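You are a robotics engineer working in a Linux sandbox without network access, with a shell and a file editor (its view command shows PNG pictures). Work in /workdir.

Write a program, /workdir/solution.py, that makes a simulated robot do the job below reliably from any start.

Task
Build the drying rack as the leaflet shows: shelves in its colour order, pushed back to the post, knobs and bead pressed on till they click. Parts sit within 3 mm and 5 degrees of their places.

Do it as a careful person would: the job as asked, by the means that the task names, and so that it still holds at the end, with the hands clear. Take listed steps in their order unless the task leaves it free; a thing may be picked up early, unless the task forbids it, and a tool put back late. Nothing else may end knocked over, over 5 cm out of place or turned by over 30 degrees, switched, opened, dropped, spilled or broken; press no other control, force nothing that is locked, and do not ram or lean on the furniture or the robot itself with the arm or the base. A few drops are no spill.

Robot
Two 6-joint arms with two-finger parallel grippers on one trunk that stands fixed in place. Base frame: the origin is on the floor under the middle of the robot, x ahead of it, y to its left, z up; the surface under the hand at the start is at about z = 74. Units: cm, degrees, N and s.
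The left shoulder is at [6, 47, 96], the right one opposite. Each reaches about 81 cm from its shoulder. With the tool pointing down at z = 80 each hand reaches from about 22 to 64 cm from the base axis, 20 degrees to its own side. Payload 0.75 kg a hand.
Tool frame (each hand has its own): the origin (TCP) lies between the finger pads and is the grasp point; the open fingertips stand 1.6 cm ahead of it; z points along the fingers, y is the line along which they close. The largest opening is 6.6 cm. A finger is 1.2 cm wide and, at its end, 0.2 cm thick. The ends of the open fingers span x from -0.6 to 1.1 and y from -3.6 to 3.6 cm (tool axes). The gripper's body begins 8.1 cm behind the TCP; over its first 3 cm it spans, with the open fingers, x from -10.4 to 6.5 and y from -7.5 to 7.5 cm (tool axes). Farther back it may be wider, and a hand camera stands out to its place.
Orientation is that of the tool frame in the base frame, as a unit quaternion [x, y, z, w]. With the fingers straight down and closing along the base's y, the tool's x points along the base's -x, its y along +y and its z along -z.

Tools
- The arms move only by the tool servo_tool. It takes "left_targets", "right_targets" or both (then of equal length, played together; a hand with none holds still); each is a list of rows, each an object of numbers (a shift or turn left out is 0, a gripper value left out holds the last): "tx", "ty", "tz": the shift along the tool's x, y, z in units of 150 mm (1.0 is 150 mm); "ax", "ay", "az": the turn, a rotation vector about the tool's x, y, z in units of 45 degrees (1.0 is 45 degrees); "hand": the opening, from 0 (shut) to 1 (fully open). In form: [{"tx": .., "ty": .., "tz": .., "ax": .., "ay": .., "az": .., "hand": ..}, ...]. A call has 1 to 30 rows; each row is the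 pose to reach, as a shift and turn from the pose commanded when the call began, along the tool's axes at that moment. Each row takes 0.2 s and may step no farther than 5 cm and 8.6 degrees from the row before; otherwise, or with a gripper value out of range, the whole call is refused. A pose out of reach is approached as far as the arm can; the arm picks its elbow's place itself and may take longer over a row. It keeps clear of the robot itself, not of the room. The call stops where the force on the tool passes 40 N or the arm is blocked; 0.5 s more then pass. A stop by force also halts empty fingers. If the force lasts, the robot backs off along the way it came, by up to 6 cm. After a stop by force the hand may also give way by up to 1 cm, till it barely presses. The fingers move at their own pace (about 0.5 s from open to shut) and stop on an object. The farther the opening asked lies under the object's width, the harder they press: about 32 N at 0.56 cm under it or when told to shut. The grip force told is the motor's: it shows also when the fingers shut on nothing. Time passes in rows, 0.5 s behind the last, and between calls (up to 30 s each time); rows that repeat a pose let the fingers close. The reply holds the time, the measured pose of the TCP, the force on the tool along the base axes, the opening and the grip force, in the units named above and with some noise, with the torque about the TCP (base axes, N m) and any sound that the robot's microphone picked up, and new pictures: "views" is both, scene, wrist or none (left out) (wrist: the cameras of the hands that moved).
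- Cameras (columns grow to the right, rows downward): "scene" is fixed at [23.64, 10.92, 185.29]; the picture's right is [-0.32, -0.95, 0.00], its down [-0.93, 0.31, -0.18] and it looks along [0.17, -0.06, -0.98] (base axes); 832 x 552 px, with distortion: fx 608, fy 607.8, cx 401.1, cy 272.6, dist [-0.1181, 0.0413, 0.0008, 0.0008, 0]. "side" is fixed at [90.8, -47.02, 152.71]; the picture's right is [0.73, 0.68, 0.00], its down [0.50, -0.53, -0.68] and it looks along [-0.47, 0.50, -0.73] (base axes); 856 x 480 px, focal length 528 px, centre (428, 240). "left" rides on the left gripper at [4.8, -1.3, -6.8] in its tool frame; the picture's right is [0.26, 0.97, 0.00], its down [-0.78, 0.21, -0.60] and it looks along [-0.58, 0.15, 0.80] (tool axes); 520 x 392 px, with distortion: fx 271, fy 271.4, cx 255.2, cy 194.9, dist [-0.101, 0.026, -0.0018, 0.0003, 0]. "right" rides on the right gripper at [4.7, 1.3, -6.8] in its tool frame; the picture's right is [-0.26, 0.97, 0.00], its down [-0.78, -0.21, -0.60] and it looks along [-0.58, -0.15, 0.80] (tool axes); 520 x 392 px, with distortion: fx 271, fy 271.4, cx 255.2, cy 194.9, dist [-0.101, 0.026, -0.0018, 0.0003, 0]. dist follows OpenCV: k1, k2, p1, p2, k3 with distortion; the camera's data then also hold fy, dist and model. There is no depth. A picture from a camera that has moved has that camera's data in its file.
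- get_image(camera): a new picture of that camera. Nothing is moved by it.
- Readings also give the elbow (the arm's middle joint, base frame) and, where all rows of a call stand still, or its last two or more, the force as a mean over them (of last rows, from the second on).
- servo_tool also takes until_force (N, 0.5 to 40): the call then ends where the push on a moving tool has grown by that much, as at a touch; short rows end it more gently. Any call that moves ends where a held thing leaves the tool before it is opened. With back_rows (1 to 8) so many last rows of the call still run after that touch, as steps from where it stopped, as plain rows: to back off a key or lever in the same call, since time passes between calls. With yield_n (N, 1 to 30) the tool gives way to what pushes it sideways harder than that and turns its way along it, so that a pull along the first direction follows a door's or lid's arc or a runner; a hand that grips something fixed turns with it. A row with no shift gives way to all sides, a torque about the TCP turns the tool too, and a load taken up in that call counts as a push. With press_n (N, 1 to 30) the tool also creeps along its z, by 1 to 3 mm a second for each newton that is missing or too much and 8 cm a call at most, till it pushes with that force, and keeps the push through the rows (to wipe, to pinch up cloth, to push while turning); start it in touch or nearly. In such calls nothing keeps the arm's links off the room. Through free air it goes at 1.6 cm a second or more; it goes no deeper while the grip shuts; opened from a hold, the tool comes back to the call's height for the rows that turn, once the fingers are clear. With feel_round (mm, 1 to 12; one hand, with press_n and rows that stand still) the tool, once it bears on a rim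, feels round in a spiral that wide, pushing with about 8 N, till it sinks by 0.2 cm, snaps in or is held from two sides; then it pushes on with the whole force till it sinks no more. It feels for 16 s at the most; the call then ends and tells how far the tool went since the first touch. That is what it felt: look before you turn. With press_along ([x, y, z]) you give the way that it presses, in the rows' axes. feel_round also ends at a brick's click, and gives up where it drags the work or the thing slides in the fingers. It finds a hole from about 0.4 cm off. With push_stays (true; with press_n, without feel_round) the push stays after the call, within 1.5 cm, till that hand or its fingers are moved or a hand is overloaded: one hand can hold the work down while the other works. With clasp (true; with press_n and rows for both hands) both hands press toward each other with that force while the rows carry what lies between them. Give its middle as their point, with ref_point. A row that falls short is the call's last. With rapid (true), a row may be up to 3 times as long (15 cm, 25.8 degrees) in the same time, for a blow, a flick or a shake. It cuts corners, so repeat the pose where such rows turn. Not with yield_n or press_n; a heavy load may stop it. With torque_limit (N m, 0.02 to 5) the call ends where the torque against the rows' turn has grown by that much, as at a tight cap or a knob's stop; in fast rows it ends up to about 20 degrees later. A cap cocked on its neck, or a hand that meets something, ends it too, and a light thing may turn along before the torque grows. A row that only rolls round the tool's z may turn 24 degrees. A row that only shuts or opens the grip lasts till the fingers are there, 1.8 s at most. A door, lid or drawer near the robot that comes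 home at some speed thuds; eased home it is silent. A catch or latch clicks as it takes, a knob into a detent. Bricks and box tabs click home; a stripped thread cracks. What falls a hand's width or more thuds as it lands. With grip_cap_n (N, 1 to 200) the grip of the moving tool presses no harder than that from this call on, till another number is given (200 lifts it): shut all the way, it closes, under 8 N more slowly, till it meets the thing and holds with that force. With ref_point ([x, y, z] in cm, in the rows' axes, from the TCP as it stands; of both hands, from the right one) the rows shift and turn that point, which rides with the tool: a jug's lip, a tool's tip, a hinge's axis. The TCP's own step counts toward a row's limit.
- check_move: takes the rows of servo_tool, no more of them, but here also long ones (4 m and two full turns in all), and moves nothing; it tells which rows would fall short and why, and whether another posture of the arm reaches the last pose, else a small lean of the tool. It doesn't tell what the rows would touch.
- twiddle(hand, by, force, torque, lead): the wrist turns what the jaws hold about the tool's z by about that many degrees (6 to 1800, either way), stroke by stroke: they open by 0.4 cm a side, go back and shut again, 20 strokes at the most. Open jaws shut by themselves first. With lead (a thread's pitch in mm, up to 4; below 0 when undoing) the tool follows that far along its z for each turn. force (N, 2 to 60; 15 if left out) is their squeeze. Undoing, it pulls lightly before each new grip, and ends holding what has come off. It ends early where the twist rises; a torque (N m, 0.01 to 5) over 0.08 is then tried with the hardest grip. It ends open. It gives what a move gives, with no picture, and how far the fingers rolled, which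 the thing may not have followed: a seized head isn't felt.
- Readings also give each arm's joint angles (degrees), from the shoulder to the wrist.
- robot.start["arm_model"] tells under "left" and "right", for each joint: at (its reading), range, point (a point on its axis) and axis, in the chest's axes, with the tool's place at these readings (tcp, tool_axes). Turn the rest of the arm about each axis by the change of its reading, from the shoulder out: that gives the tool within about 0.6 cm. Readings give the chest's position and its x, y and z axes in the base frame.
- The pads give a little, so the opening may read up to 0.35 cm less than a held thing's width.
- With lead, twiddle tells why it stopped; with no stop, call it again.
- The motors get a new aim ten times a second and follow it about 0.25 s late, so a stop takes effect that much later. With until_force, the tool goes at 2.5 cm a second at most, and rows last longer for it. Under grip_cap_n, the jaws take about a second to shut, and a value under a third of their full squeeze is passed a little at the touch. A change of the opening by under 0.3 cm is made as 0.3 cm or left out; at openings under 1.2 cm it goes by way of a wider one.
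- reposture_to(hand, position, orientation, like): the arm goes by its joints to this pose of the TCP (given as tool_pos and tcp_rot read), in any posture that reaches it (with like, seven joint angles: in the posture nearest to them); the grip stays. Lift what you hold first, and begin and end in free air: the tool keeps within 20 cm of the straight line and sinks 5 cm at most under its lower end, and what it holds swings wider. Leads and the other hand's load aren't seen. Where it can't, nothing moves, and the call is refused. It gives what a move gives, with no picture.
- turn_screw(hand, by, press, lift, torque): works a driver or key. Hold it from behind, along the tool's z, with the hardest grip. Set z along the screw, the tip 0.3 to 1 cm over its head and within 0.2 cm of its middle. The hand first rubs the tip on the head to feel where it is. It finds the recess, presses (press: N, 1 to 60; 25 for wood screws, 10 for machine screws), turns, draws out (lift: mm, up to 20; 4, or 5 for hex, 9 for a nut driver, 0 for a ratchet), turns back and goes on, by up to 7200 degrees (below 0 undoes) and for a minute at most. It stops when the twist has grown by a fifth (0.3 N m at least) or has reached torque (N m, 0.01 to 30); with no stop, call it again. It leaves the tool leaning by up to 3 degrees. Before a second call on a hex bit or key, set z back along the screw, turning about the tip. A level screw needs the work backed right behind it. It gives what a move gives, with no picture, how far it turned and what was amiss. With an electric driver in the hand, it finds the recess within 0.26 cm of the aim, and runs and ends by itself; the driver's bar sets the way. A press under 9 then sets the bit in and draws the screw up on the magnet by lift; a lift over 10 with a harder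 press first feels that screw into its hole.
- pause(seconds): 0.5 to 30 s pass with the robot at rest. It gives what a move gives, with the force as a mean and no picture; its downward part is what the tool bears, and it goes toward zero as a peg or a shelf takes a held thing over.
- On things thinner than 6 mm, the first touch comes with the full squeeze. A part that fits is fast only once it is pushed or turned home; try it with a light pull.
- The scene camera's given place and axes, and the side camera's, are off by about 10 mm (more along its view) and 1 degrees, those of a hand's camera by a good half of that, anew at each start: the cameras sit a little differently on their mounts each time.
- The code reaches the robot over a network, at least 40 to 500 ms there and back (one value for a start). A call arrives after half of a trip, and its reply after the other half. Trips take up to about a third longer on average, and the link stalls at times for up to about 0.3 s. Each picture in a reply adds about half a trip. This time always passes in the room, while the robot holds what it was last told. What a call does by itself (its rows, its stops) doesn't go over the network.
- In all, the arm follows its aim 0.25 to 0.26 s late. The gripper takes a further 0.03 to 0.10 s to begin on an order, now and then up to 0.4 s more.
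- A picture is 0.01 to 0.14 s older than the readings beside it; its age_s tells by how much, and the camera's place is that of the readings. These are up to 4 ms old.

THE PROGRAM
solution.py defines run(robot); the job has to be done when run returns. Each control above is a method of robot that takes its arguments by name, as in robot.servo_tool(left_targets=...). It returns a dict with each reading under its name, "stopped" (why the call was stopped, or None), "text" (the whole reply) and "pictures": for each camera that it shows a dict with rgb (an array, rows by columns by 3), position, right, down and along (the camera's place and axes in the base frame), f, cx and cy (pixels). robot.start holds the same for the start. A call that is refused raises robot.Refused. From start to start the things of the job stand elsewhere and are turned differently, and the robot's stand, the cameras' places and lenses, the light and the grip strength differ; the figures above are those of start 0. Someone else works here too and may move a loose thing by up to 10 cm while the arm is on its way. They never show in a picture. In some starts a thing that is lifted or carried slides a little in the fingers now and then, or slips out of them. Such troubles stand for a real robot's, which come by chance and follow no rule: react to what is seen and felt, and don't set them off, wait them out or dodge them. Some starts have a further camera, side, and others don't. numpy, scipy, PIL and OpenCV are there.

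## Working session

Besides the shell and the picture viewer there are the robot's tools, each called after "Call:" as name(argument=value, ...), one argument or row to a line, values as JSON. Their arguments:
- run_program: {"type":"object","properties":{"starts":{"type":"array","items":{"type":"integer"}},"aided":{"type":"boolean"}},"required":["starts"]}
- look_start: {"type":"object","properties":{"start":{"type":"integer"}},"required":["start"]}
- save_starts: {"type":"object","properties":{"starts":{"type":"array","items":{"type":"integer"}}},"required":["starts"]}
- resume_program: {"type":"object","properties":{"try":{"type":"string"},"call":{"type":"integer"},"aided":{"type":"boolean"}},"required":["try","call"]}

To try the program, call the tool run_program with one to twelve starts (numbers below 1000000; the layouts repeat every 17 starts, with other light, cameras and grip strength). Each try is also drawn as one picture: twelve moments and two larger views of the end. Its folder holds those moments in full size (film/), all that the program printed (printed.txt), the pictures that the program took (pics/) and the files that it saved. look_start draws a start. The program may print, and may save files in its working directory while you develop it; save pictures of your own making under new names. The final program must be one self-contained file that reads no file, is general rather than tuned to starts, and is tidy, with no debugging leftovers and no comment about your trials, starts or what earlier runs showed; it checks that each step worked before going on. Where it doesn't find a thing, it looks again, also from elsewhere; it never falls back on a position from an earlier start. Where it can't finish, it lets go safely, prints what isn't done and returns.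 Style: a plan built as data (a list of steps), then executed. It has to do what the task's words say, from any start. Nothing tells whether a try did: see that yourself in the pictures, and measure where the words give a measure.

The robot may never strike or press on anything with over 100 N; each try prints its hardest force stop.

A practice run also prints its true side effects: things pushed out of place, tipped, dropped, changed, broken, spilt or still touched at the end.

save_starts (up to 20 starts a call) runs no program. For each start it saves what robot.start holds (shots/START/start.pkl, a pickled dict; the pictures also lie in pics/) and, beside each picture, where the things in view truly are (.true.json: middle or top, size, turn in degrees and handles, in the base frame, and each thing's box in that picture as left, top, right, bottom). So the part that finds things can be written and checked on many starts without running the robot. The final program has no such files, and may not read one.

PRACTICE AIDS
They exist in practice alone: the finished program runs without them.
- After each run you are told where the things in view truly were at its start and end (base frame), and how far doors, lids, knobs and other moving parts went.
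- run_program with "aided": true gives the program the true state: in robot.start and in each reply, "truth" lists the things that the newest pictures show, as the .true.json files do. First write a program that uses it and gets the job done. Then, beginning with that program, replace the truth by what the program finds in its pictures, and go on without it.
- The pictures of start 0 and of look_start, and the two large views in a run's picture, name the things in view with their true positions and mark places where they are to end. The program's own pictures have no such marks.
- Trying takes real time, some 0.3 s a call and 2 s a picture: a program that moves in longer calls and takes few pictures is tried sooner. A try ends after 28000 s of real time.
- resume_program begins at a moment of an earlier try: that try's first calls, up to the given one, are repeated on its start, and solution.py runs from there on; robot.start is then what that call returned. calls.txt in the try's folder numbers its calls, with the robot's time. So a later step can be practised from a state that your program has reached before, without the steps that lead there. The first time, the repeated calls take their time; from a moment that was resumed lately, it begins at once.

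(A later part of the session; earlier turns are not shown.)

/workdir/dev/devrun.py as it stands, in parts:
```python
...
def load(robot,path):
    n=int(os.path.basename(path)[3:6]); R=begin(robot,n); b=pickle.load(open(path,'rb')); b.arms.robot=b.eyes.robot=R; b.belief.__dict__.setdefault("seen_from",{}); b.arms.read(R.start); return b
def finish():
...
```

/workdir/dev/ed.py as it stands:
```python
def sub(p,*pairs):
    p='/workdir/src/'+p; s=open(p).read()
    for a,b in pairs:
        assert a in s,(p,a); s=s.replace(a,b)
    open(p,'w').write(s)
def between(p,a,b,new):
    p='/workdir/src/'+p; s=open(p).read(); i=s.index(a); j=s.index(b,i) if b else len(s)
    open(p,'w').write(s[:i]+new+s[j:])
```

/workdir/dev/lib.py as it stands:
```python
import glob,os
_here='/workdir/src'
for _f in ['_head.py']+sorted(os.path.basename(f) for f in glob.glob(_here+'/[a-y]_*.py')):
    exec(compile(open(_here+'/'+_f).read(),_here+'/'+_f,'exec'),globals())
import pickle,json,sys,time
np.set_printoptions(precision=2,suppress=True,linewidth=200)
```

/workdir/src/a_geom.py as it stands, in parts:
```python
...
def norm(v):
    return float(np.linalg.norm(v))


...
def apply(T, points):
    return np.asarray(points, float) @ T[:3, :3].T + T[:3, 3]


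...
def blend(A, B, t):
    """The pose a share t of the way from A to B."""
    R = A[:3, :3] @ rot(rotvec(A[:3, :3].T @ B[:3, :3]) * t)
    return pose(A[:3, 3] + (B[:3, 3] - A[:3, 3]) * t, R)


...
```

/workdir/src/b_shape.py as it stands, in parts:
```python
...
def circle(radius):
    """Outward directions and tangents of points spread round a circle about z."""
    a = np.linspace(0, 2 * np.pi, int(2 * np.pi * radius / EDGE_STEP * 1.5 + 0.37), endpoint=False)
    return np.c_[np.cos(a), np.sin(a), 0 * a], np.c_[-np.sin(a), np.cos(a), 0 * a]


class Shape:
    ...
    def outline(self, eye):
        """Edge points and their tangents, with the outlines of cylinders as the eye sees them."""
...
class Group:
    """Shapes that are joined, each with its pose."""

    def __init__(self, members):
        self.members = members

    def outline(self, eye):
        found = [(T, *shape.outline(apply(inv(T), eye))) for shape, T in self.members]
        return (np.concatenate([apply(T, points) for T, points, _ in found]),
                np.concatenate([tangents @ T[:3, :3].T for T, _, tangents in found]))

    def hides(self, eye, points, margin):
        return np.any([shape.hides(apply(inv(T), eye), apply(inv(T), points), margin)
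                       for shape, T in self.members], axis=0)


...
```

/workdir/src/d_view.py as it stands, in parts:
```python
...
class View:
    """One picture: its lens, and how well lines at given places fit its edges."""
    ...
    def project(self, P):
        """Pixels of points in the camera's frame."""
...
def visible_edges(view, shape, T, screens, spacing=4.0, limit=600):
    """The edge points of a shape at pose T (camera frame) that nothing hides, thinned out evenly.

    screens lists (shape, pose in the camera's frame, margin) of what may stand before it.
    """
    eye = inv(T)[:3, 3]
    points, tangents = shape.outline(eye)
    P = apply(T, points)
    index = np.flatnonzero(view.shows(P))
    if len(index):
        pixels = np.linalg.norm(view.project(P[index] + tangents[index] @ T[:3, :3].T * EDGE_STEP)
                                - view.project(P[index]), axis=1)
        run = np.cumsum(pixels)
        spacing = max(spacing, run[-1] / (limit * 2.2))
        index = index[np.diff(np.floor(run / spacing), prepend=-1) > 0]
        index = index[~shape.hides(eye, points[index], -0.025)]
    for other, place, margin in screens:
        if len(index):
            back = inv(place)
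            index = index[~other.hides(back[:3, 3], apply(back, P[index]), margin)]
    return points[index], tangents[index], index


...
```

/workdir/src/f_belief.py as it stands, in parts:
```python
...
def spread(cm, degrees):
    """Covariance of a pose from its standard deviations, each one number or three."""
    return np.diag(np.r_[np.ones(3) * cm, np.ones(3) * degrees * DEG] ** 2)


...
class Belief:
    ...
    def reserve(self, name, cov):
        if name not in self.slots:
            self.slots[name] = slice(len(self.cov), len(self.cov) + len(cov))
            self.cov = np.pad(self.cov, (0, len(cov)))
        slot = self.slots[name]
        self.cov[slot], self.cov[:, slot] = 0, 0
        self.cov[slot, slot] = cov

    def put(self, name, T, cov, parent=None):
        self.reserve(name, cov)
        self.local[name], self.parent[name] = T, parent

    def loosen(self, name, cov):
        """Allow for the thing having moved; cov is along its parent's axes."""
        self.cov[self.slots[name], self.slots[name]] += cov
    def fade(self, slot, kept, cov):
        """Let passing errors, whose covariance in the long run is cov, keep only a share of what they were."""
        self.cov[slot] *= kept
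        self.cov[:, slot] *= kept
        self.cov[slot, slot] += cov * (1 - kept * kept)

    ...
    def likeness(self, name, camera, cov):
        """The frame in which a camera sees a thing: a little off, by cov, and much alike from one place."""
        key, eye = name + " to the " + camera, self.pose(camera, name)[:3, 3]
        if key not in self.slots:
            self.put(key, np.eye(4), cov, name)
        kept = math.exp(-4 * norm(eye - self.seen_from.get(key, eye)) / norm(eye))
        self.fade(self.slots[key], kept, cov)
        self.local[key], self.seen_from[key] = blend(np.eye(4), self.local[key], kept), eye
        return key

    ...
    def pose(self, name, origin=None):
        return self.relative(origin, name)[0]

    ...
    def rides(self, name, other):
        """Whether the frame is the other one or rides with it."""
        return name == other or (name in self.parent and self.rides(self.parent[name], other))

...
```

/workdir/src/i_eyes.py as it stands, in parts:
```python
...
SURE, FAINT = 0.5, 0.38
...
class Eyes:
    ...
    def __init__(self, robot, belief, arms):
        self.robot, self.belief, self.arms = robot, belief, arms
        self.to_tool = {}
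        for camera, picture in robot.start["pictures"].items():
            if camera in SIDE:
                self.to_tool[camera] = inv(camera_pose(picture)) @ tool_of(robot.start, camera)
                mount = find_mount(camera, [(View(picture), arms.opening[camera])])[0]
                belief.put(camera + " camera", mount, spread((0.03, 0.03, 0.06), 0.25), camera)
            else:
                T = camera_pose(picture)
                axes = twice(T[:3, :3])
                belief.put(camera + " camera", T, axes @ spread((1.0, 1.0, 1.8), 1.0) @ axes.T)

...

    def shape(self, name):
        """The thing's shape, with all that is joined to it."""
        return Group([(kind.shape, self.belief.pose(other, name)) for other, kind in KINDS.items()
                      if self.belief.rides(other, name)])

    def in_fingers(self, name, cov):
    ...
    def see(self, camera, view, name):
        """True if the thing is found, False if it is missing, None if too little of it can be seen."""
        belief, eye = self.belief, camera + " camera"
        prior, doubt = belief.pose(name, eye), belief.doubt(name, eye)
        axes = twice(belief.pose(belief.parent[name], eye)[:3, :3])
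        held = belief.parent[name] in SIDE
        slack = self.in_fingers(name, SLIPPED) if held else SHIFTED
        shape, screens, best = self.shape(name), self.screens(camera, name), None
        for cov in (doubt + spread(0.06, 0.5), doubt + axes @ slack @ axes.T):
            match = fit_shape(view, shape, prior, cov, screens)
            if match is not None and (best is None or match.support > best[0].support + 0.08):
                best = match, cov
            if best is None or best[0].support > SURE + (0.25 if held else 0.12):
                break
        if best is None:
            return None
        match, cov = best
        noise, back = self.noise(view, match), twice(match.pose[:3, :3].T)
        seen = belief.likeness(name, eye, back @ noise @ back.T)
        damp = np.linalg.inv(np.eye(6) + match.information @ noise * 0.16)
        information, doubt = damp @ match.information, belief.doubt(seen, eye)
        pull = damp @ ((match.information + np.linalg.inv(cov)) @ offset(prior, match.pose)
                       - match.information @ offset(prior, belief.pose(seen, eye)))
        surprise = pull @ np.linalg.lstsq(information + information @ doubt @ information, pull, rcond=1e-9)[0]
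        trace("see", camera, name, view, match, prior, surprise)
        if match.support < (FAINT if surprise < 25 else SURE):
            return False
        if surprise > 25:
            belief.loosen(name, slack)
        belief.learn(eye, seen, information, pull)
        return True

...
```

```bash
cd /workdir; d=$(ls -d runs/* | tail -1); echo $d; grep -v " see " $d/log.txt | cut -c1-150
```

```text
runs/026_start15
 122  198.6 from /workdir/runs/021_start15/ck_122_post.pkl
 122  198.6   note choice post left cost 4.5 grip 23 stops 2
 127  207.1   miss take [-0.03  0.04 -0.02]
 128  208.1   note grip post 1.06 for 1.19, force 33.1
 134  218.7   nose  4.12 [ 0.02 -0.15 -0.  ] [-0.44  0.86 -0.35] [5.3, -4.8, 2.4] sd [0.07 0.08 0.07]
 134  218.7 STEP brought
 134  218.7 joints [-42.73  54.28  28.88 -15.71  76.87  37.09] [ 6.27  0.05 14.39] [ -60.06 -144.93   13.29]
 134  218.7 TRIAL 0 2
 137  222.1   nose  2.43 [ 0.11 -0.04  0.  ] [-0.11 -0.26  0.  ] [14.2, -12.5, 1.0] sd [0.07 0.08 0.07]
 138  224.6   nose  1.85 [0.01 0.04 0.  ] [-0.06 -0.06  0.19] [3.0, -2.0, 3.1] sd [0.07 0.09 0.07]
 139  225.8   nose  1.83 [-0.04  0.05  0.  ] [ 0.05  0.05 -0.04] [-0.7, 1.2, 5.2] sd [0.07 0.09 0.07]
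 140  228.1   nose  1.68 [-0.26  0.06  0.  ] [-0.13  0.44  0.2 ] [3.1, -2.0, 3.0] sd [0.07 0.09 0.07]
 141  230.3   nose  1.60 [-0.19 -0.18  0.  ] [-0.3   0.66 -1.57] [-11.9, 10.2, -2.1] sd [0.08 0.09 0.07]
 143  230.3   nose  1.65 [-0.11  0.06  0.  ] [ 0.62  0.47 -1.64] [-11.9, 10.2, -2.1] sd [0.08 0.1  0.09]
 144  233.0   nose  1.13 [-0.1   0.07 -0.  ] [0.09 0.07 0.03] [-2.5, 1.2, 1.1] sd [0.09 0.1  0.09]
 144  233.0 RESULT 0 2 1.13
 144  233.0 TRIAL 1 3
 147  236.0   nose  2.66 [ 0.05  0.09 -0.  ] [ 0.   -0.29  0.09] [9.5, -8.6, -0.2] sd [0.08 0.09 0.07]
 148  238.6   nose  1.82 [-0.01 -0.01  0.  ] [0.07 0.13 0.22] [13.5, -12.6, 2.5] sd [0.08 0.09 0.08]
 149  240.2   nose  1.80 [-0.15 -0.12  0.  ] [-0.17  0.2   0.08] [-6.2, 4.7, 3.8] sd [0.08 0.09 0.08]
 150  242.5   nose  1.76 [-0.16  0.06  0.  ] [-0.27  0.12  1.49] [-6.7, 7.3, 5.2] sd [0.08 0.1  0.08]
 151  244.7   nose  1.79 [ 0.03 -0.11  0.  ] [ 0.09  0.02 -1.45] [1.3, -1.9, 2.9] sd [0.09 0.1  0.08]
 152  246.7   nose  1.77 [-0.21  0.1   0.  ] [-0.28  0.22  1.08] [-3.0, 4.0, 5.1] sd [0.09 0.1  0.08]
 154  246.7   nose  1.86 [-0.   -0.25  0.  ] [-1.61 -0.57  1.11] [-3.0, 4.0, 5.1] sd [0.08 0.1  0.08]
 154  246.7 RESULT 1 3 1.86
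 154  246.7 TRIAL 2 1.2
 157  251.0   nose  2.24 [-0.09 -0.09  0.  ] [-0.26  0.01  0.11] [14.0, -12.8, 1.3] sd [0.08 0.09 0.07]
 158  253.4   nose  1.80 [ 0.09  0.05 -0.  ] [ 0.24  0.13 -0.07] [4.4, -3.0, 4.3] sd [0.08 0.09 0.07]
 159  254.6   nose  1.79 [0.17 0.   0.  ] [ 0.02 -0.16 -0.05] [10.0, -8.7, 10.9] sd [0.08 0.09 0.07]
 160  256.8   nose  1.50 [-0.19  0.02  0.  ] [-0.11  0.55  0.55] [4.5, -3.0, 3.0] sd [0.08 0.1  0.08]
 162  256.8   nose  1.53 [-0.13  0.01 -0.  ] [0.05 0.3  0.5 ] [4.5, -3.0, 3.0] sd [0.08 0.09 0.07]
 163  259.0   nose  1.04 [-0.05  0.11 -0.  ] [ 0.04 -0.03 -0.06] [3.9, -2.4, 3.0] sd [0.08 0.09 0.07]
 163  259.0 RESULT 2 1.2 1.04
 163  259.0 TRIAL 3 2
 166  262.5   nose  2.32 [-0.1   0.06 -0.  ] [ 0.04 -0.3   0.11] [6.4, -6.0, -1.2] sd [0.08 0.09 0.07]
 167  264.9   nose  1.80 [ 0.21  0.01 -0.  ] [ 0.13 -0.29 -0.05] [7.3, -5.7, 7.9] sd [0.08 0.09 0.07]
 168  266.2   nose  1.79 [ 0.05 -0.13  0.  ] [-0.06  0.03 -0.15] [-3.7, 3.1, 5.4] sd [0.08 0.09 0.07]
 169  268.5   nose  1.76 [ 0.21 -0.05 -0.  ] [ 0.05 -0.14  0.28] [6.1, -5.3, 6.8] sd [0.08 0.09 0.07]
 170  270.7   nose  1.76 [ 0.1  -0.03 -0.  ] [-0.26 -0.29  0.63] [-3.3, 4.6, 8.3] sd [0.08 0.09 0.07]
 171  272.8   nose  1.76 [ 0.38 -0.02  0.  ] [ 0.23 -0.15  1.06] [-10.1, 9.6, 0.5] sd [0.08 0.1  0.07]
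 173  272.8   nose  1.87 [ 0.19 -0.13  0.  ] [-0.23  0.45  1.22] [-10.1, 9.6, 0.5] sd [0.08 0.09 0.07]
 173  272.8 RESULT 3 2 1.87
 173  272.8 TRIAL 4 3
 176  276.9   nose  2.27 [-0.01 -0.16  0.  ] [-0.14  0.21  2.18] [13.7, -13.2, 1.0] sd [0.08 0.09 0.07]
 177  279.5   nose  1.83 [ 0.14 -0.05  0.  ] [ 0.06 -0.19  0.1 ] [2.9, -2.1, 3.6] sd [0.08 0.09 0.07]
 178  280.8   nose  1.81 [ 0.11 -0.07  0.  ] [-0.18 -0.24  0.47] [-3.9, 4.0, 7.3] sd [0.08 0.09 0.07]
 179  283.0   nose  1.79 [-0.12 -0.25 -0.  ] [-0.23  0.22 -0.77] [-10.3, 9.9, -0.1] sd [0.08 0.09 0.07]
 180  285.3   nose  1.76 [0.1  0.08 0.  ] [-0.1  -0.09  1.65] [-10.6, 10.4, 2.6] sd [0.08 0.09 0.07]
 181  287.3   nose  1.75 [ 0.13 -0.14 -0.  ] [ 0.07  0.02 -0.89] [2.8, -1.9, 4.3] sd [0.09 0.09 0.07]
 183  287.3   nose  1.82 [ 0.16 -0.16  0.  ] [ 0.1  -0.06 -0.42] [2.8, -1.9, 4.3] sd [0.08 0.09 0.07]
 183  287.3 RESULT 4 3 1.82
 183  287.3 TRIAL 5 1.2
 186  291.1   nose  2.26 [ 0.18 -0.09  0.  ] [-0.   -0.41 -0.2 ] [13.8, -11.9, 0.6] sd [0.08 0.09 0.07]
 187  293.7   nose  1.94 [-0.    0.04  0.  ] [ 0.12 -0.04  0.06] [-1.1, 1.7, 1.9] sd [0.08 0.09 0.07]
 188  294.9   nose  1.81 [-0.04 -0.04  0.  ] [-0.12  0.09  0.35] [5.2, -4.7, 5.9] sd [0.08 0.09 0.07]
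 189  297.2   nose  1.81 [-0.25 -0.15  0.  ] [-0.22  0.45 -0.97] [-12.6, 10.9, -1.9] sd [0.08 0.09 0.07]
 190  299.5   nose  1.79 [ 0.19 -0.02  0.  ] [-0.09  0.19  0.62] [3.7, -3.1, 4.8] sd [0.08 0.09 0.07]
 191  301.8   nose  1.79 [-0.12 -0.49  0.  ] [-0.36  0.06 -0.06] [13.5, -13.2, 1.2] sd [0.09 0.1  0.07]
 193  301.8   nose  1.90 [-0.18 -0.61  0.  ] [-0.83  0.1   0.67] [13.5, -13.2, 1.2] sd [0.08 0.09 0.07]
 193  301.8 RESULT 5 1.2 1.90
```

```bash
cd /workdir/runs/026_start15; ls ov | tr '\n' ' '; grep " see " log.txt | sed -n 3,14p | cut -c1-140; python - <<'E'
import cv2,numpy as np,glob
a=cv2.imread('ov/136_left.jpg'); b=cv2.imread('ov/137_right.jpg')
cv2.imwrite('/tmp/v.png',b)
E
```

```text
124_left.jpg 130_left.jpg 133_left.jpg 134_right.jpg 136_left.jpg 137_right.jpg 142_left.jpg 143_right.jpg 146_left.jpg 147_right.jpg 153_left.jpg 154_right.jpg 156_left.jpg 157_right.jpg 161_left.jpg 162_right.jpg 165_left.jpg 166_right.jpg 172_left.jpg 173_right.jpg 175_left.jpg 176_right.jpg 182_left.jpg 183_right.jpg 185_left.jpg 186_right.jpg 192_left.jpg 193_right.jpg  133  218.7   see left base sup 0.60 n 602 far 18 sur 1 [ 0.14  0.02  0.05 -0.01  0.3   0.1 ]
 133  218.7   see left post sup 0.87 n 111 far 12 sur 3 [ 0.04 -0.04  0.11  0.34  0.18  0.24]
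 134  218.7   see right base sup 0.52 n 635 far 21 sur 2 [ 0.01  0.03 -0.07 -0.05 -0.16 -0.24]
 134  218.7   see right post sup 0.96 n 97 far 27 sur 4 [ 0.04 -0.12 -0.02  0.28  0.2   0.85]
 136  222.1   see left base sup 0.63 n 556 far 18 sur 2 [-0.01 -0.04  0.08  0.35  0.04  0.13]
 136  222.1   see left post sup 0.86 n 111 far 12 sur 1 [ 0.04 -0.03  0.06  0.23  0.17  0.24]
 137  222.1   see right base sup 0.52 n 627 far 21 sur 0 [-0.02  0.03 -0.05 -0.03 -0.13 -0.17]
 137  222.1   see right post sup 0.95 n 94 far 28 sur 1 [ 0.07 -0.05 -0.01  0.2   0.13  0.48]
 142  230.3   see left base sup 0.61 n 529 far 18 sur 2 [ 0.   -0.01  0.01 -0.18  0.13 -0.09]
 142  230.3   see left post sup 0.82 n 113 far 12 sur 34 [0.26 0.02 0.13 0.04 0.58 1.02]
 143  230.3   see right base sup 0.52 n 626 far 21 sur 0 [-0.03  0.02 -0.06 -0.06 -0.15 -0.12]
 143  230.3   see right post sup 0.96 n 85 far 28 sur 0 [-0.    0.01  0.03  0.04 -0.03 -0.11]
```

View /tmp/v.png

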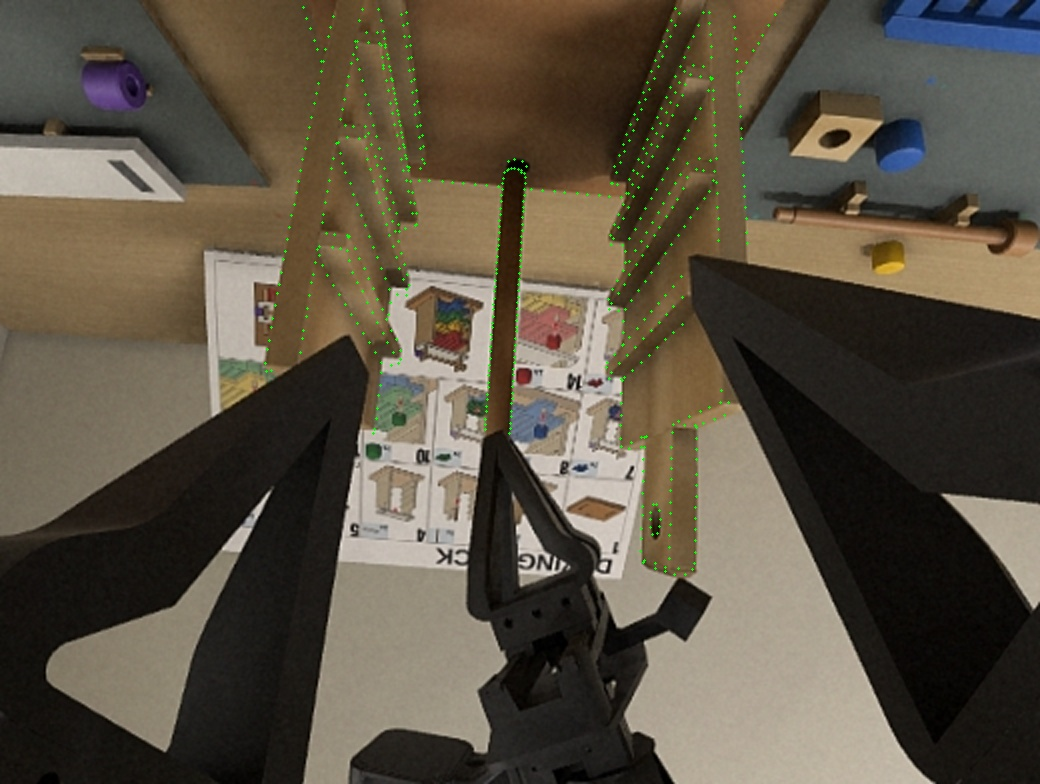

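```bash
cd /workdir/dev; cat > u2.py <<'E'
from devrun import *
b=pickle.load(open('/workdir/runs/026_start15/ck_134_brought.pkl','rb'))
fs=sorted(glob.glob('/workdir/runs/026_start15/pics/*_right.png')); print(fs[:3])
j=json.load(open(fs[0][:-4]+'.json')); j['rgb']=cv2.imread(fs[0])[...,::-1]; v=View(j)
T=b.belief.pose('base','right camera'); c=v.project(apply(T,[[0,POST_Y,0]]))[0]; print(c)
tiles=[]
for k,f in enumerate(fs[:6]):
    im=cv2.imread(f); x0,y0=int(c[0])-22,int(c[1])-15
    t=cv2.resize(np.clip(im[y0:y0+44,x0:x0+44]*2.2,0,255).astype('uint8'),None,fx=8,fy=8,interpolation=cv2.INTER_CUBIC)
    if k==0:
        for u,w in v.project(apply(T,circle(0.615)[0]*0.615+[0,POST_Y,0])): cv2.circle(t,(int((u-x0+0.5)*8),int((w-y0+0.5)*8)),1,(0,255,0),-1)
        P=b.belief.pose('post','right camera'); pts,_=KINDS['post'].shape.outline(inv(P)[:3,3])
        for u,w in v.project(apply(P,pts)): cv2.circle(t,(int((u-x0+0.5)*8),int((w-y0+0.5)*8)),1,(255,255,0),-1)
    tiles.append(t)
cv2.imwrite('/tmp/v.png',np.vstack([np.hstack(tiles[:3]),np.hstack(tiles[3:])]))
E
python u2.py
```

```text
['/workdir/runs/026_start15/pics/159_right.png', '/workdir/runs/026_start15/pics/163_right.png', '/workdir/runs/026_start15/pics/169_right.png']
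[257.57  82.75]
```

View /tmp/v.png

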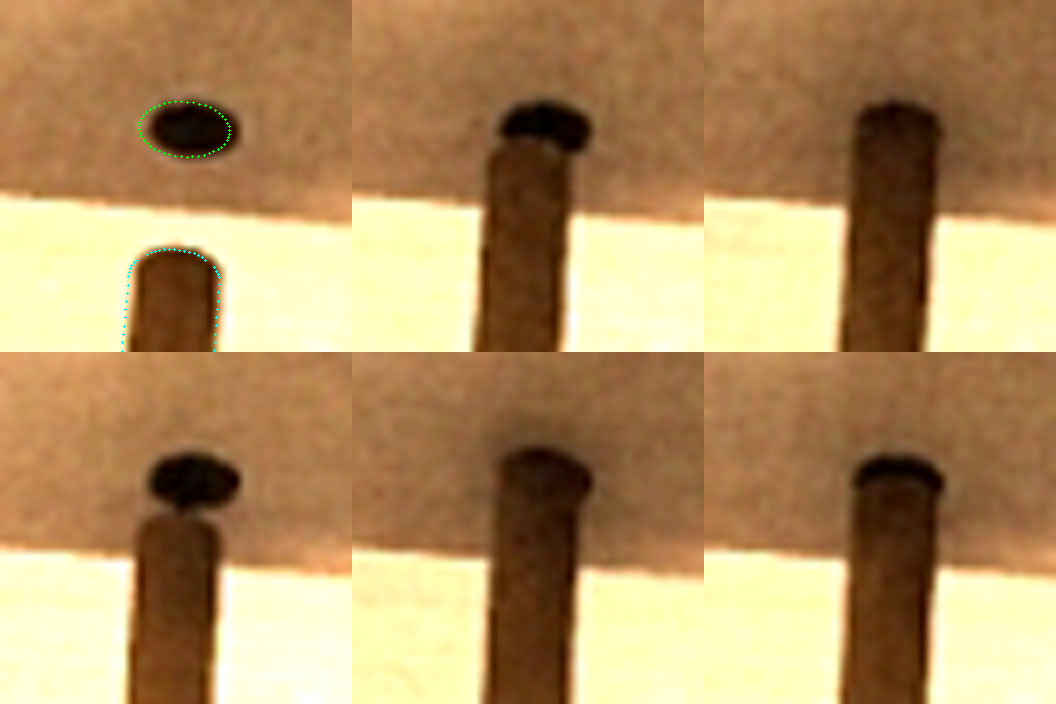

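```bash
cd /workdir/dev; cat > e1.py <<'E'
from ed import *
sub('b_shape.py',('''    """Shapes that are joined, each with its pose."""

    def __init__(self, members):
        self.members = members

    def outline(self, eye):
        found = [(T, *shape.outline(apply(inv(T), eye))) for shape, T in self.members]
        return (np.concatenate([apply(T, points) for T, points, _ in found]),
                np.concatenate([tangents @ T[:3, :3].T for T, _, tangents in found]))
''','''    """Shapes that are joined, each with its pose; only edges within reach of the middle count."""

    def __init__(self, members, middle=(0, 0, 0), reach=np.inf):
        self.members, self.middle, self.reach = members, middle, reach

    def outline(self, eye):
        found = [(T, *shape.outline(apply(inv(T), eye))) for shape, T in self.members]
        points = np.concatenate([apply(T, points) for T, points, _ in found])
        near = (np.abs(points - self.middle) < self.reach).all(1)
        return points[near], np.concatenate([tangents @ T[:3, :3].T for T, _, tangents in found])[near]
'''))
sub('d_view.py',('spacing = max(spacing, run[-1] / (limit * 2.2))','spacing = max(min(spacing, run[-1] / 40), 1.0, run[-1] / (limit * 2.2))'))
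sub('i_eyes.py',('''        self.to_tool = {}
''','''        self.to_tool, self.details = {}, {}
'''),
('''    def shape(self, name):
        """The thing's shape, with all that is joined to it."""
        return Group([(kind.shape, self.belief.pose(other, name)) for other, kind in KINDS.items()
                      if self.belief.rides(other, name)])
''','''    def shape(self, name, *within):
        """The thing's shape, with all that is joined to it."""
        return Group([(kind.shape, self.belief.pose(other, name)) for other, kind in KINDS.items()
                      if self.belief.rides(other, name)], *within)

    def mind(self, detail, name, middle, reach, cm):
        """Look at a detail of a thing by itself from now on; it may lie so many cm off its place."""
        self.details[detail] = name, middle, reach
        self.belief.put(detail, np.eye(4), spread(cm, 0.001), name)
'''),
('''        shape, screens, best = self.shape(name), self.screens(camera, name), None
        for cov in (doubt + spread(0.06, 0.5), doubt + axes @ slack @ axes.T):
''','''        whole, *within = self.details.get(name, [name])
        shape, screens, best = self.shape(whole, *within), self.screens(camera, whole), None
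        for cov in [doubt + spread(0.06, 0.2)] if within else [doubt + spread(0.06, 0.5), doubt + axes @ slack @ axes.T]:
'''),
('''        if match.support < (FAINT if surprise < 25 else SURE):
''','''        if match.support < (FAINT if surprise < 25 else np.inf if within else SURE):
'''))
sub('f_belief.py',('''        self.reserve(name, cov)
        self.local[name], self.parent[name] = T, parent

    def loosen''','''        self.reserve(name, cov)
        self.local[name], self.parent[name] = T, parent
        self.seen_from[name] = {}

    def loosen'''),
('''        if key not in self.slots:
            self.put(key, np.eye(4), cov, name)
        kept = math.exp(-4 * norm(eye - self.seen_from.get(key, eye)) / norm(eye))
        self.fade(self.slots[key], kept, cov)
        self.local[key], self.seen_from[key] = blend(np.eye(4), self.local[key], kept), eye
''','''        places = self.seen_from.setdefault(name, {})
        if camera not in places:
            self.put(key, np.eye(4), cov, name)
        kept = math.exp(-4 * norm(eye - places.get(camera, eye)) / norm(eye))
        self.fade(self.slots[key], kept, cov)
        self.local[key], places[camera] = blend(np.eye(4), self.local[key], kept), eye
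'''))
E
python e1.py; sed -i 's/b.belief.__dict__.setdefault("seen_from",{});/b.belief.__dict__.setdefault("seen_from",{}); b.eyes.__dict__.setdefault("details",{});/' devrun.py
awk '/STEP rod/{f=1} /STEP blue shelf/{f=0} f' ../runs/021_start6/log.txt | grep -v " see " | sed 's/ base \[.*//' | cut -c1-125 | sed -n '1,40p;100,175p'
```

```text
 253  381.3 STEP rod
 253  381.3   note choice rod left cost 2.1 grip 3 stops 2
 260  392.4   miss take [-0.04 -0.03  0.08]
 261  393.5   note grip rod 2.04 for 2.11, force 30.0
 269  402.9   nose 17.16 [ 0.   -0.45 -0.68] [-0.6   0.4  -0.15] [3.5, -1.4, -2.9]
 269  402.9   note peck rod 14.7 [0 0]
 272  405.9   nose 15.41 [ 0.   -0.16 -0.57] [1.09 0.45 0.15] [6.8, -3.0, 0.1]
 275  409.1   nose 15.50 [ 0.   -0.15 -0.28] [0.92 0.1  0.02] [-0.4, 0.9, -0.5]
 278  412.1   nose 15.42 [0.   0.16 0.14] [ 1.67 -0.27 -0.24] [6.7, -4.3, 1.0]
 279  414.5   nose 14.24 [ 0.   -0.09 -0.11] [ 1.72  0.4  -0.06] [3.5, -1.5, 0.4]
 281  414.5   nose 14.01 [ 0.    0.44 -0.28] [ 2.43  0.18 -0.58] [3.5, -1.5, 0.4]
 282  417.1   nose 13.32 [0.   0.14 0.03] [0.78 0.21 0.33] [-4.7, 4.4, -3.7]
 284  417.1   nose 13.64 [ 0.    0.29 -0.  ] [0.84 0.35 0.59] [-4.7, 4.4, -3.7]
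 284  417.1   note peck rod 14.7 [0 0]
 287  420.6   nose 14.96 [ 0.    0.41 -0.09] [-0.37  0.4  -0.62] [1.2, -0.2, -0.7]
 290  423.9   nose 15.17 [0.   0.2  0.25] [ 0.62 -0.06  0.32] [-9.7, 5.6, -1.3]
 293  426.9   nose 15.31 [0.   0.3  0.01] [ 0.74 -0.19 -0.28] [0.2, 1.0, 0.6]
 294  429.4   nose 14.15 [ 0.    0.05 -0.07] [0.62 0.24 0.06] [2.1, -0.7, 1.4]
 296  429.4   nose 14.33 [ 0.    0.21 -0.05] [ 0.79 -0.01 -0.01] [2.1, -0.7, 1.4]
 297  432.0   nose 13.54 [ 0.    0.13 -0.17] [1.12 0.46 0.23] [-1.4, 4.5, -1.0]
 298  433.8   nose 13.50 [ 0.    0.16 -0.21] [1.08 0.59 0.4 ] [-3.7, 5.8, -0.5]
 298  433.8   note peck rod 14.7 [0 0]
 301  436.8   nose 15.13 [ 0.   -0.23 -0.07] [-1.01 -0.25  0.2 ] [2.0, -0.5, 1.1]
 304  439.9   nose 15.51 [ 0.   -1.07  0.22] [-1.47 -0.31  1.25] [-5.3, 4.2, -0.6]
 307  443.5   nose 15.26 [ 0.   -0.18  0.08] [ 0.09 -0.12 -0.41] [-8.9, 5.2, -1.2]
 308  446.0   nose 14.10 [0.   0.11 0.16] [ 1.38 -0.21  0.  ] [4.3, -2.5, 2.4]
 310  446.0   nose 14.09 [0.   0.26 0.1 ] [ 1.48 -0.07 -0.15] [4.3, -2.5, 2.4]
 311  448.4   nose 13.20 [0.   0.06 0.05] [1.39 0.14 0.12] [2.1, -1.0, 1.0]
 313  448.4   nose 13.68 [0.   0.28 0.04] [ 1.76 -0.14 -0.82] [2.1, -1.0, 1.0]
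 313  448.4   note peck rod 14.7 [0.11 0.  ]
 316  452.2   nose 14.83 [ 0.    0.36 -0.03] [ 0.51 -0.85 -1.1 ] [-8.5, 5.5, -0.8]
 319  456.1   nose 15.32 [ 0.   -0.21 -0.08] [-0.05 -0.71 -0.  ] [-7.5, 3.8, -1.5]
 320  458.5   nose 14.25 [ 0.   -0.05 -0.13] [ 1.81  0.19 -0.06] [2.6, -0.9, 1.4]
 322  458.5   nose 14.71 [ 0.   -0.28 -0.09] [1.43 0.56 1.22] [2.6, -0.9, 1.4]
 322  458.5   note peck rod 14.7 [-0.05  0.1 ]
 325  462.3   nose 14.89 [0.   0.38 0.08] [ 0.55  0.3  -0.02] [-9.4, 5.3, -2.4]
 328  465.6   nose 15.31 [0.   0.35 0.2 ] [-0.44 -0.15  0.38] [3.2, -2.0, 2.7]
 331  468.7   nose 15.18 [0.   0.26 0.63] [-0.21 -0.51  0.13] [3.0, -2.2, 2.5]
 332  471.0   nose 14.00 [0.   0.16 0.11] [0.86 0.12 0.12] [2.5, -1.8, 1.1]
 334  471.0   nose 14.61 [0.   0.25 0.17] [ 1.   -0.11 -0.02] [2.5, -1.8, 1.1]
 444  591.7   note grip bead 2.07 for 2.20, force 29.3
 450  599.4   nose  3.83 [ 0.06 -0.43  0.  ] [0.42 0.64 0.61] [7.2, 2.7, -0.5]
 453  602.8   nose  1.39 [-0.11  0.02  0.  ] [0.7  0.28 0.23] [-5.2, -4.4, -1.4]
 460  613.6   miss take [ 0.1  -0.02 -0.16]
 462  615.7   note grip rod 2.04 for 2.11, force 29.5
 462  615.7   note peck bead 1.0 [0 0]
 464  618.1   nose  1.66 [0.21 1.53 0.  ] [-7.22  0.18  1.04] [-4.5, -3.2, -0.1]
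 466  620.9   nose  1.72 [-0.08 -0.32  0.  ] [ 1.22 -0.1   1.02] [-5.2, -3.2, -1.0]
 468  623.7   nose  1.64 [-0.06  0.18  0.  ] [-2.85  0.39  1.87] [-5.1, -3.2, -2.0]
 469  626.0   nose  1.25 [-0.26  0.01  0.  ] [-0.35 -0.52  0.28] [-8.7, -9.4, 2.6]
 470  627.8   nose  1.10 [-0.02  0.1   0.  ] [-0.31 -0.6   4.12] [-9.7, -11.1, 0.9]
 470  627.8   note peck bead 1.0 [0 0]
 472  630.4   nose  1.23 [ 0.82 -0.53  0.  ] [5.75 2.96 4.32] [-5.6, -6.4, -1.1]
 474  633.5   nose  1.33 [0.06 0.11 0.  ] [-2.78  0.17  2.73] [-4.1, -3.5, -0.8]
 475  635.7   nose  1.21 [0.1  0.23 0.  ] [ 0.01 -0.74  3.76] [-0.6, -8.0, 0.4]
 476  637.5   nose  1.05 [ 0.07 -0.24  0.  ] [-0.57 -0.11  0.19] [-10.8, -10.9, -1.1]
 476  637.5   note peck bead 1.0 [0 0]
 478  640.6   nose  1.30 [ 0.46 -0.7   0.  ] [3.2  2.66 0.04] [-7.8, -6.0, -1.8]
 480  643.9   nose  1.37 [0.11 0.01 0.  ] [-0.69  0.62 -0.37] [-7.7, -5.0, -1.4]
 481  646.1   nose  0.93 [-0.07  0.16  0.  ] [-0.32 -0.39  1.15] [-6.1, -7.1, -1.7]
 481  646.1   note peck bead 1.0 [0.11 0.  ]
 483  649.1   nose  1.37 [0.25 0.06 0.  ] [-0.94  0.02  0.47] [-8.1, -5.5, -2.0]
 485  652.2   nose  1.90 [ 0.01 -1.03  0.  ] [-3.41  2.12 -0.02] [-6.8, -4.1, -1.2]
 487  655.4   nose  1.57 [-0.16  0.23  0.  ] [-0.22 -0.12  0.22] [-6.3, -3.8, -1.4]
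 488  657.6   nose  0.72 [0.05 0.26 0.  ] [-0.06 -0.39  0.14] [-7.5, -7.0, -0.5]
 489  657.6   nose  0.76 [0.07 0.31 0.  ] [ 0.25 -0.8   0.16] [-7.5, -7.0, -0.5]
 490  659.3   press 2 short 0.12 ('right', ([ 0.11,  0.3 ,  0.29,  0.23, -0.48,  0.04]), [-3.0, -2.5, -4.4]) ('left', ([-0.18
 491  660.7   press 4 short 0.11 ('right', ([ 0.05,  0.  ,  0.18,  0.23, -1.21, -0.69]), [5.0, -1.7, 3.1]) ('left', ([-0.11, 
 492  662.1   press 6 short 0.05 ('right', ([ 0.21,  0.23,  0.25, -0.09,  0.39,  0.16]), [-9.1, -10.7, 2.1]) ('left', ([-0.02
 493  663.6   press 8 short -0.01 ('right', ([ 0.17, -0.02,  0.19,  0.44, -0.49, -0.66]), [2.5, -9.7, 5.1]) ('left', ([ 0.04,
 494  665.0   press 10 short -0.27 ('right', ([0.39, 0.19, 0.35, 0.02, 0.08, 0.57]), [-13.0, -18.7, 3.6]) ('left', ([ 0.1 ,  
 495  666.4   press 12 short -0.91 ('right', ([ 0.27,  0.23,  0.33,  0.32, -1.48, -0.72]), [4.5, -11.0, 5.5]) ('left', ([ 0.0
 496  667.8   press 14 short -1.83 ('right', ([ 0.25,  0.52,  0.42,  0.1 , -0.17,  0.49]), [-10.0, -22.0, 3.3]) ('left', ([-0
 497  669.2   press 16 short -6.70 ('right', ([-0.42,  2.29,  0.37,  1.47,  0.52,  0.83]), [-1.7, -1.0, 1.4]) ('left', ([-2.7
 498  670.6   press 18.5 short -8.10 ('right', ([-0.06,  2.38,  0.35,  1.05,  0.49,  0.7 ]), [-6.4, -5.2, -1.3]) ('left', ([-
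 499  672.0   press 21 short -10.30 ('right', ([ 0.36,  2.51,  0.66,  0.72, -0.36,  0.69]), [-7.2, -6.6, -2.7]) ('left', ([-1
 500  673.5   press 23.5 short -12.64 ('right', ([ 0.34,  2.8 ,  0.67,  0.31, -0.31,  0.35]), [-7.4, -6.6, -2.2]) ('left', ([
 501  674.9   press 26 short -15.61 ('right', ([ 0.48,  3.07,  0.75,  0.83, -0.28,  0.34]), [-9.1, -7.6, -2.6]) ('left', ([-0
 502  676.3   press 28 short -17.32 ('right', ([ 1.01,  2.63,  0.98,  0.25,  0.26, -0.08]), [-14.7, -17.9, -1.9]) ('left', ([
 504  679.3    ! servo_tool None {'heard': 'thud'}
 506  681.3   seat bead [  0.27   0.93 -15.94   1.39  -1.37  -0.77]
 509  684.7   seat rod [-1.03  0.36  1.6  -2.41 10.86 -3.18]
 515  693.4   miss poke [-0.02  0.02  0.1 ]
 518  696.5   seat rod [-0.1   0.36  1.6  -2.41 10.86 -3.18]
```

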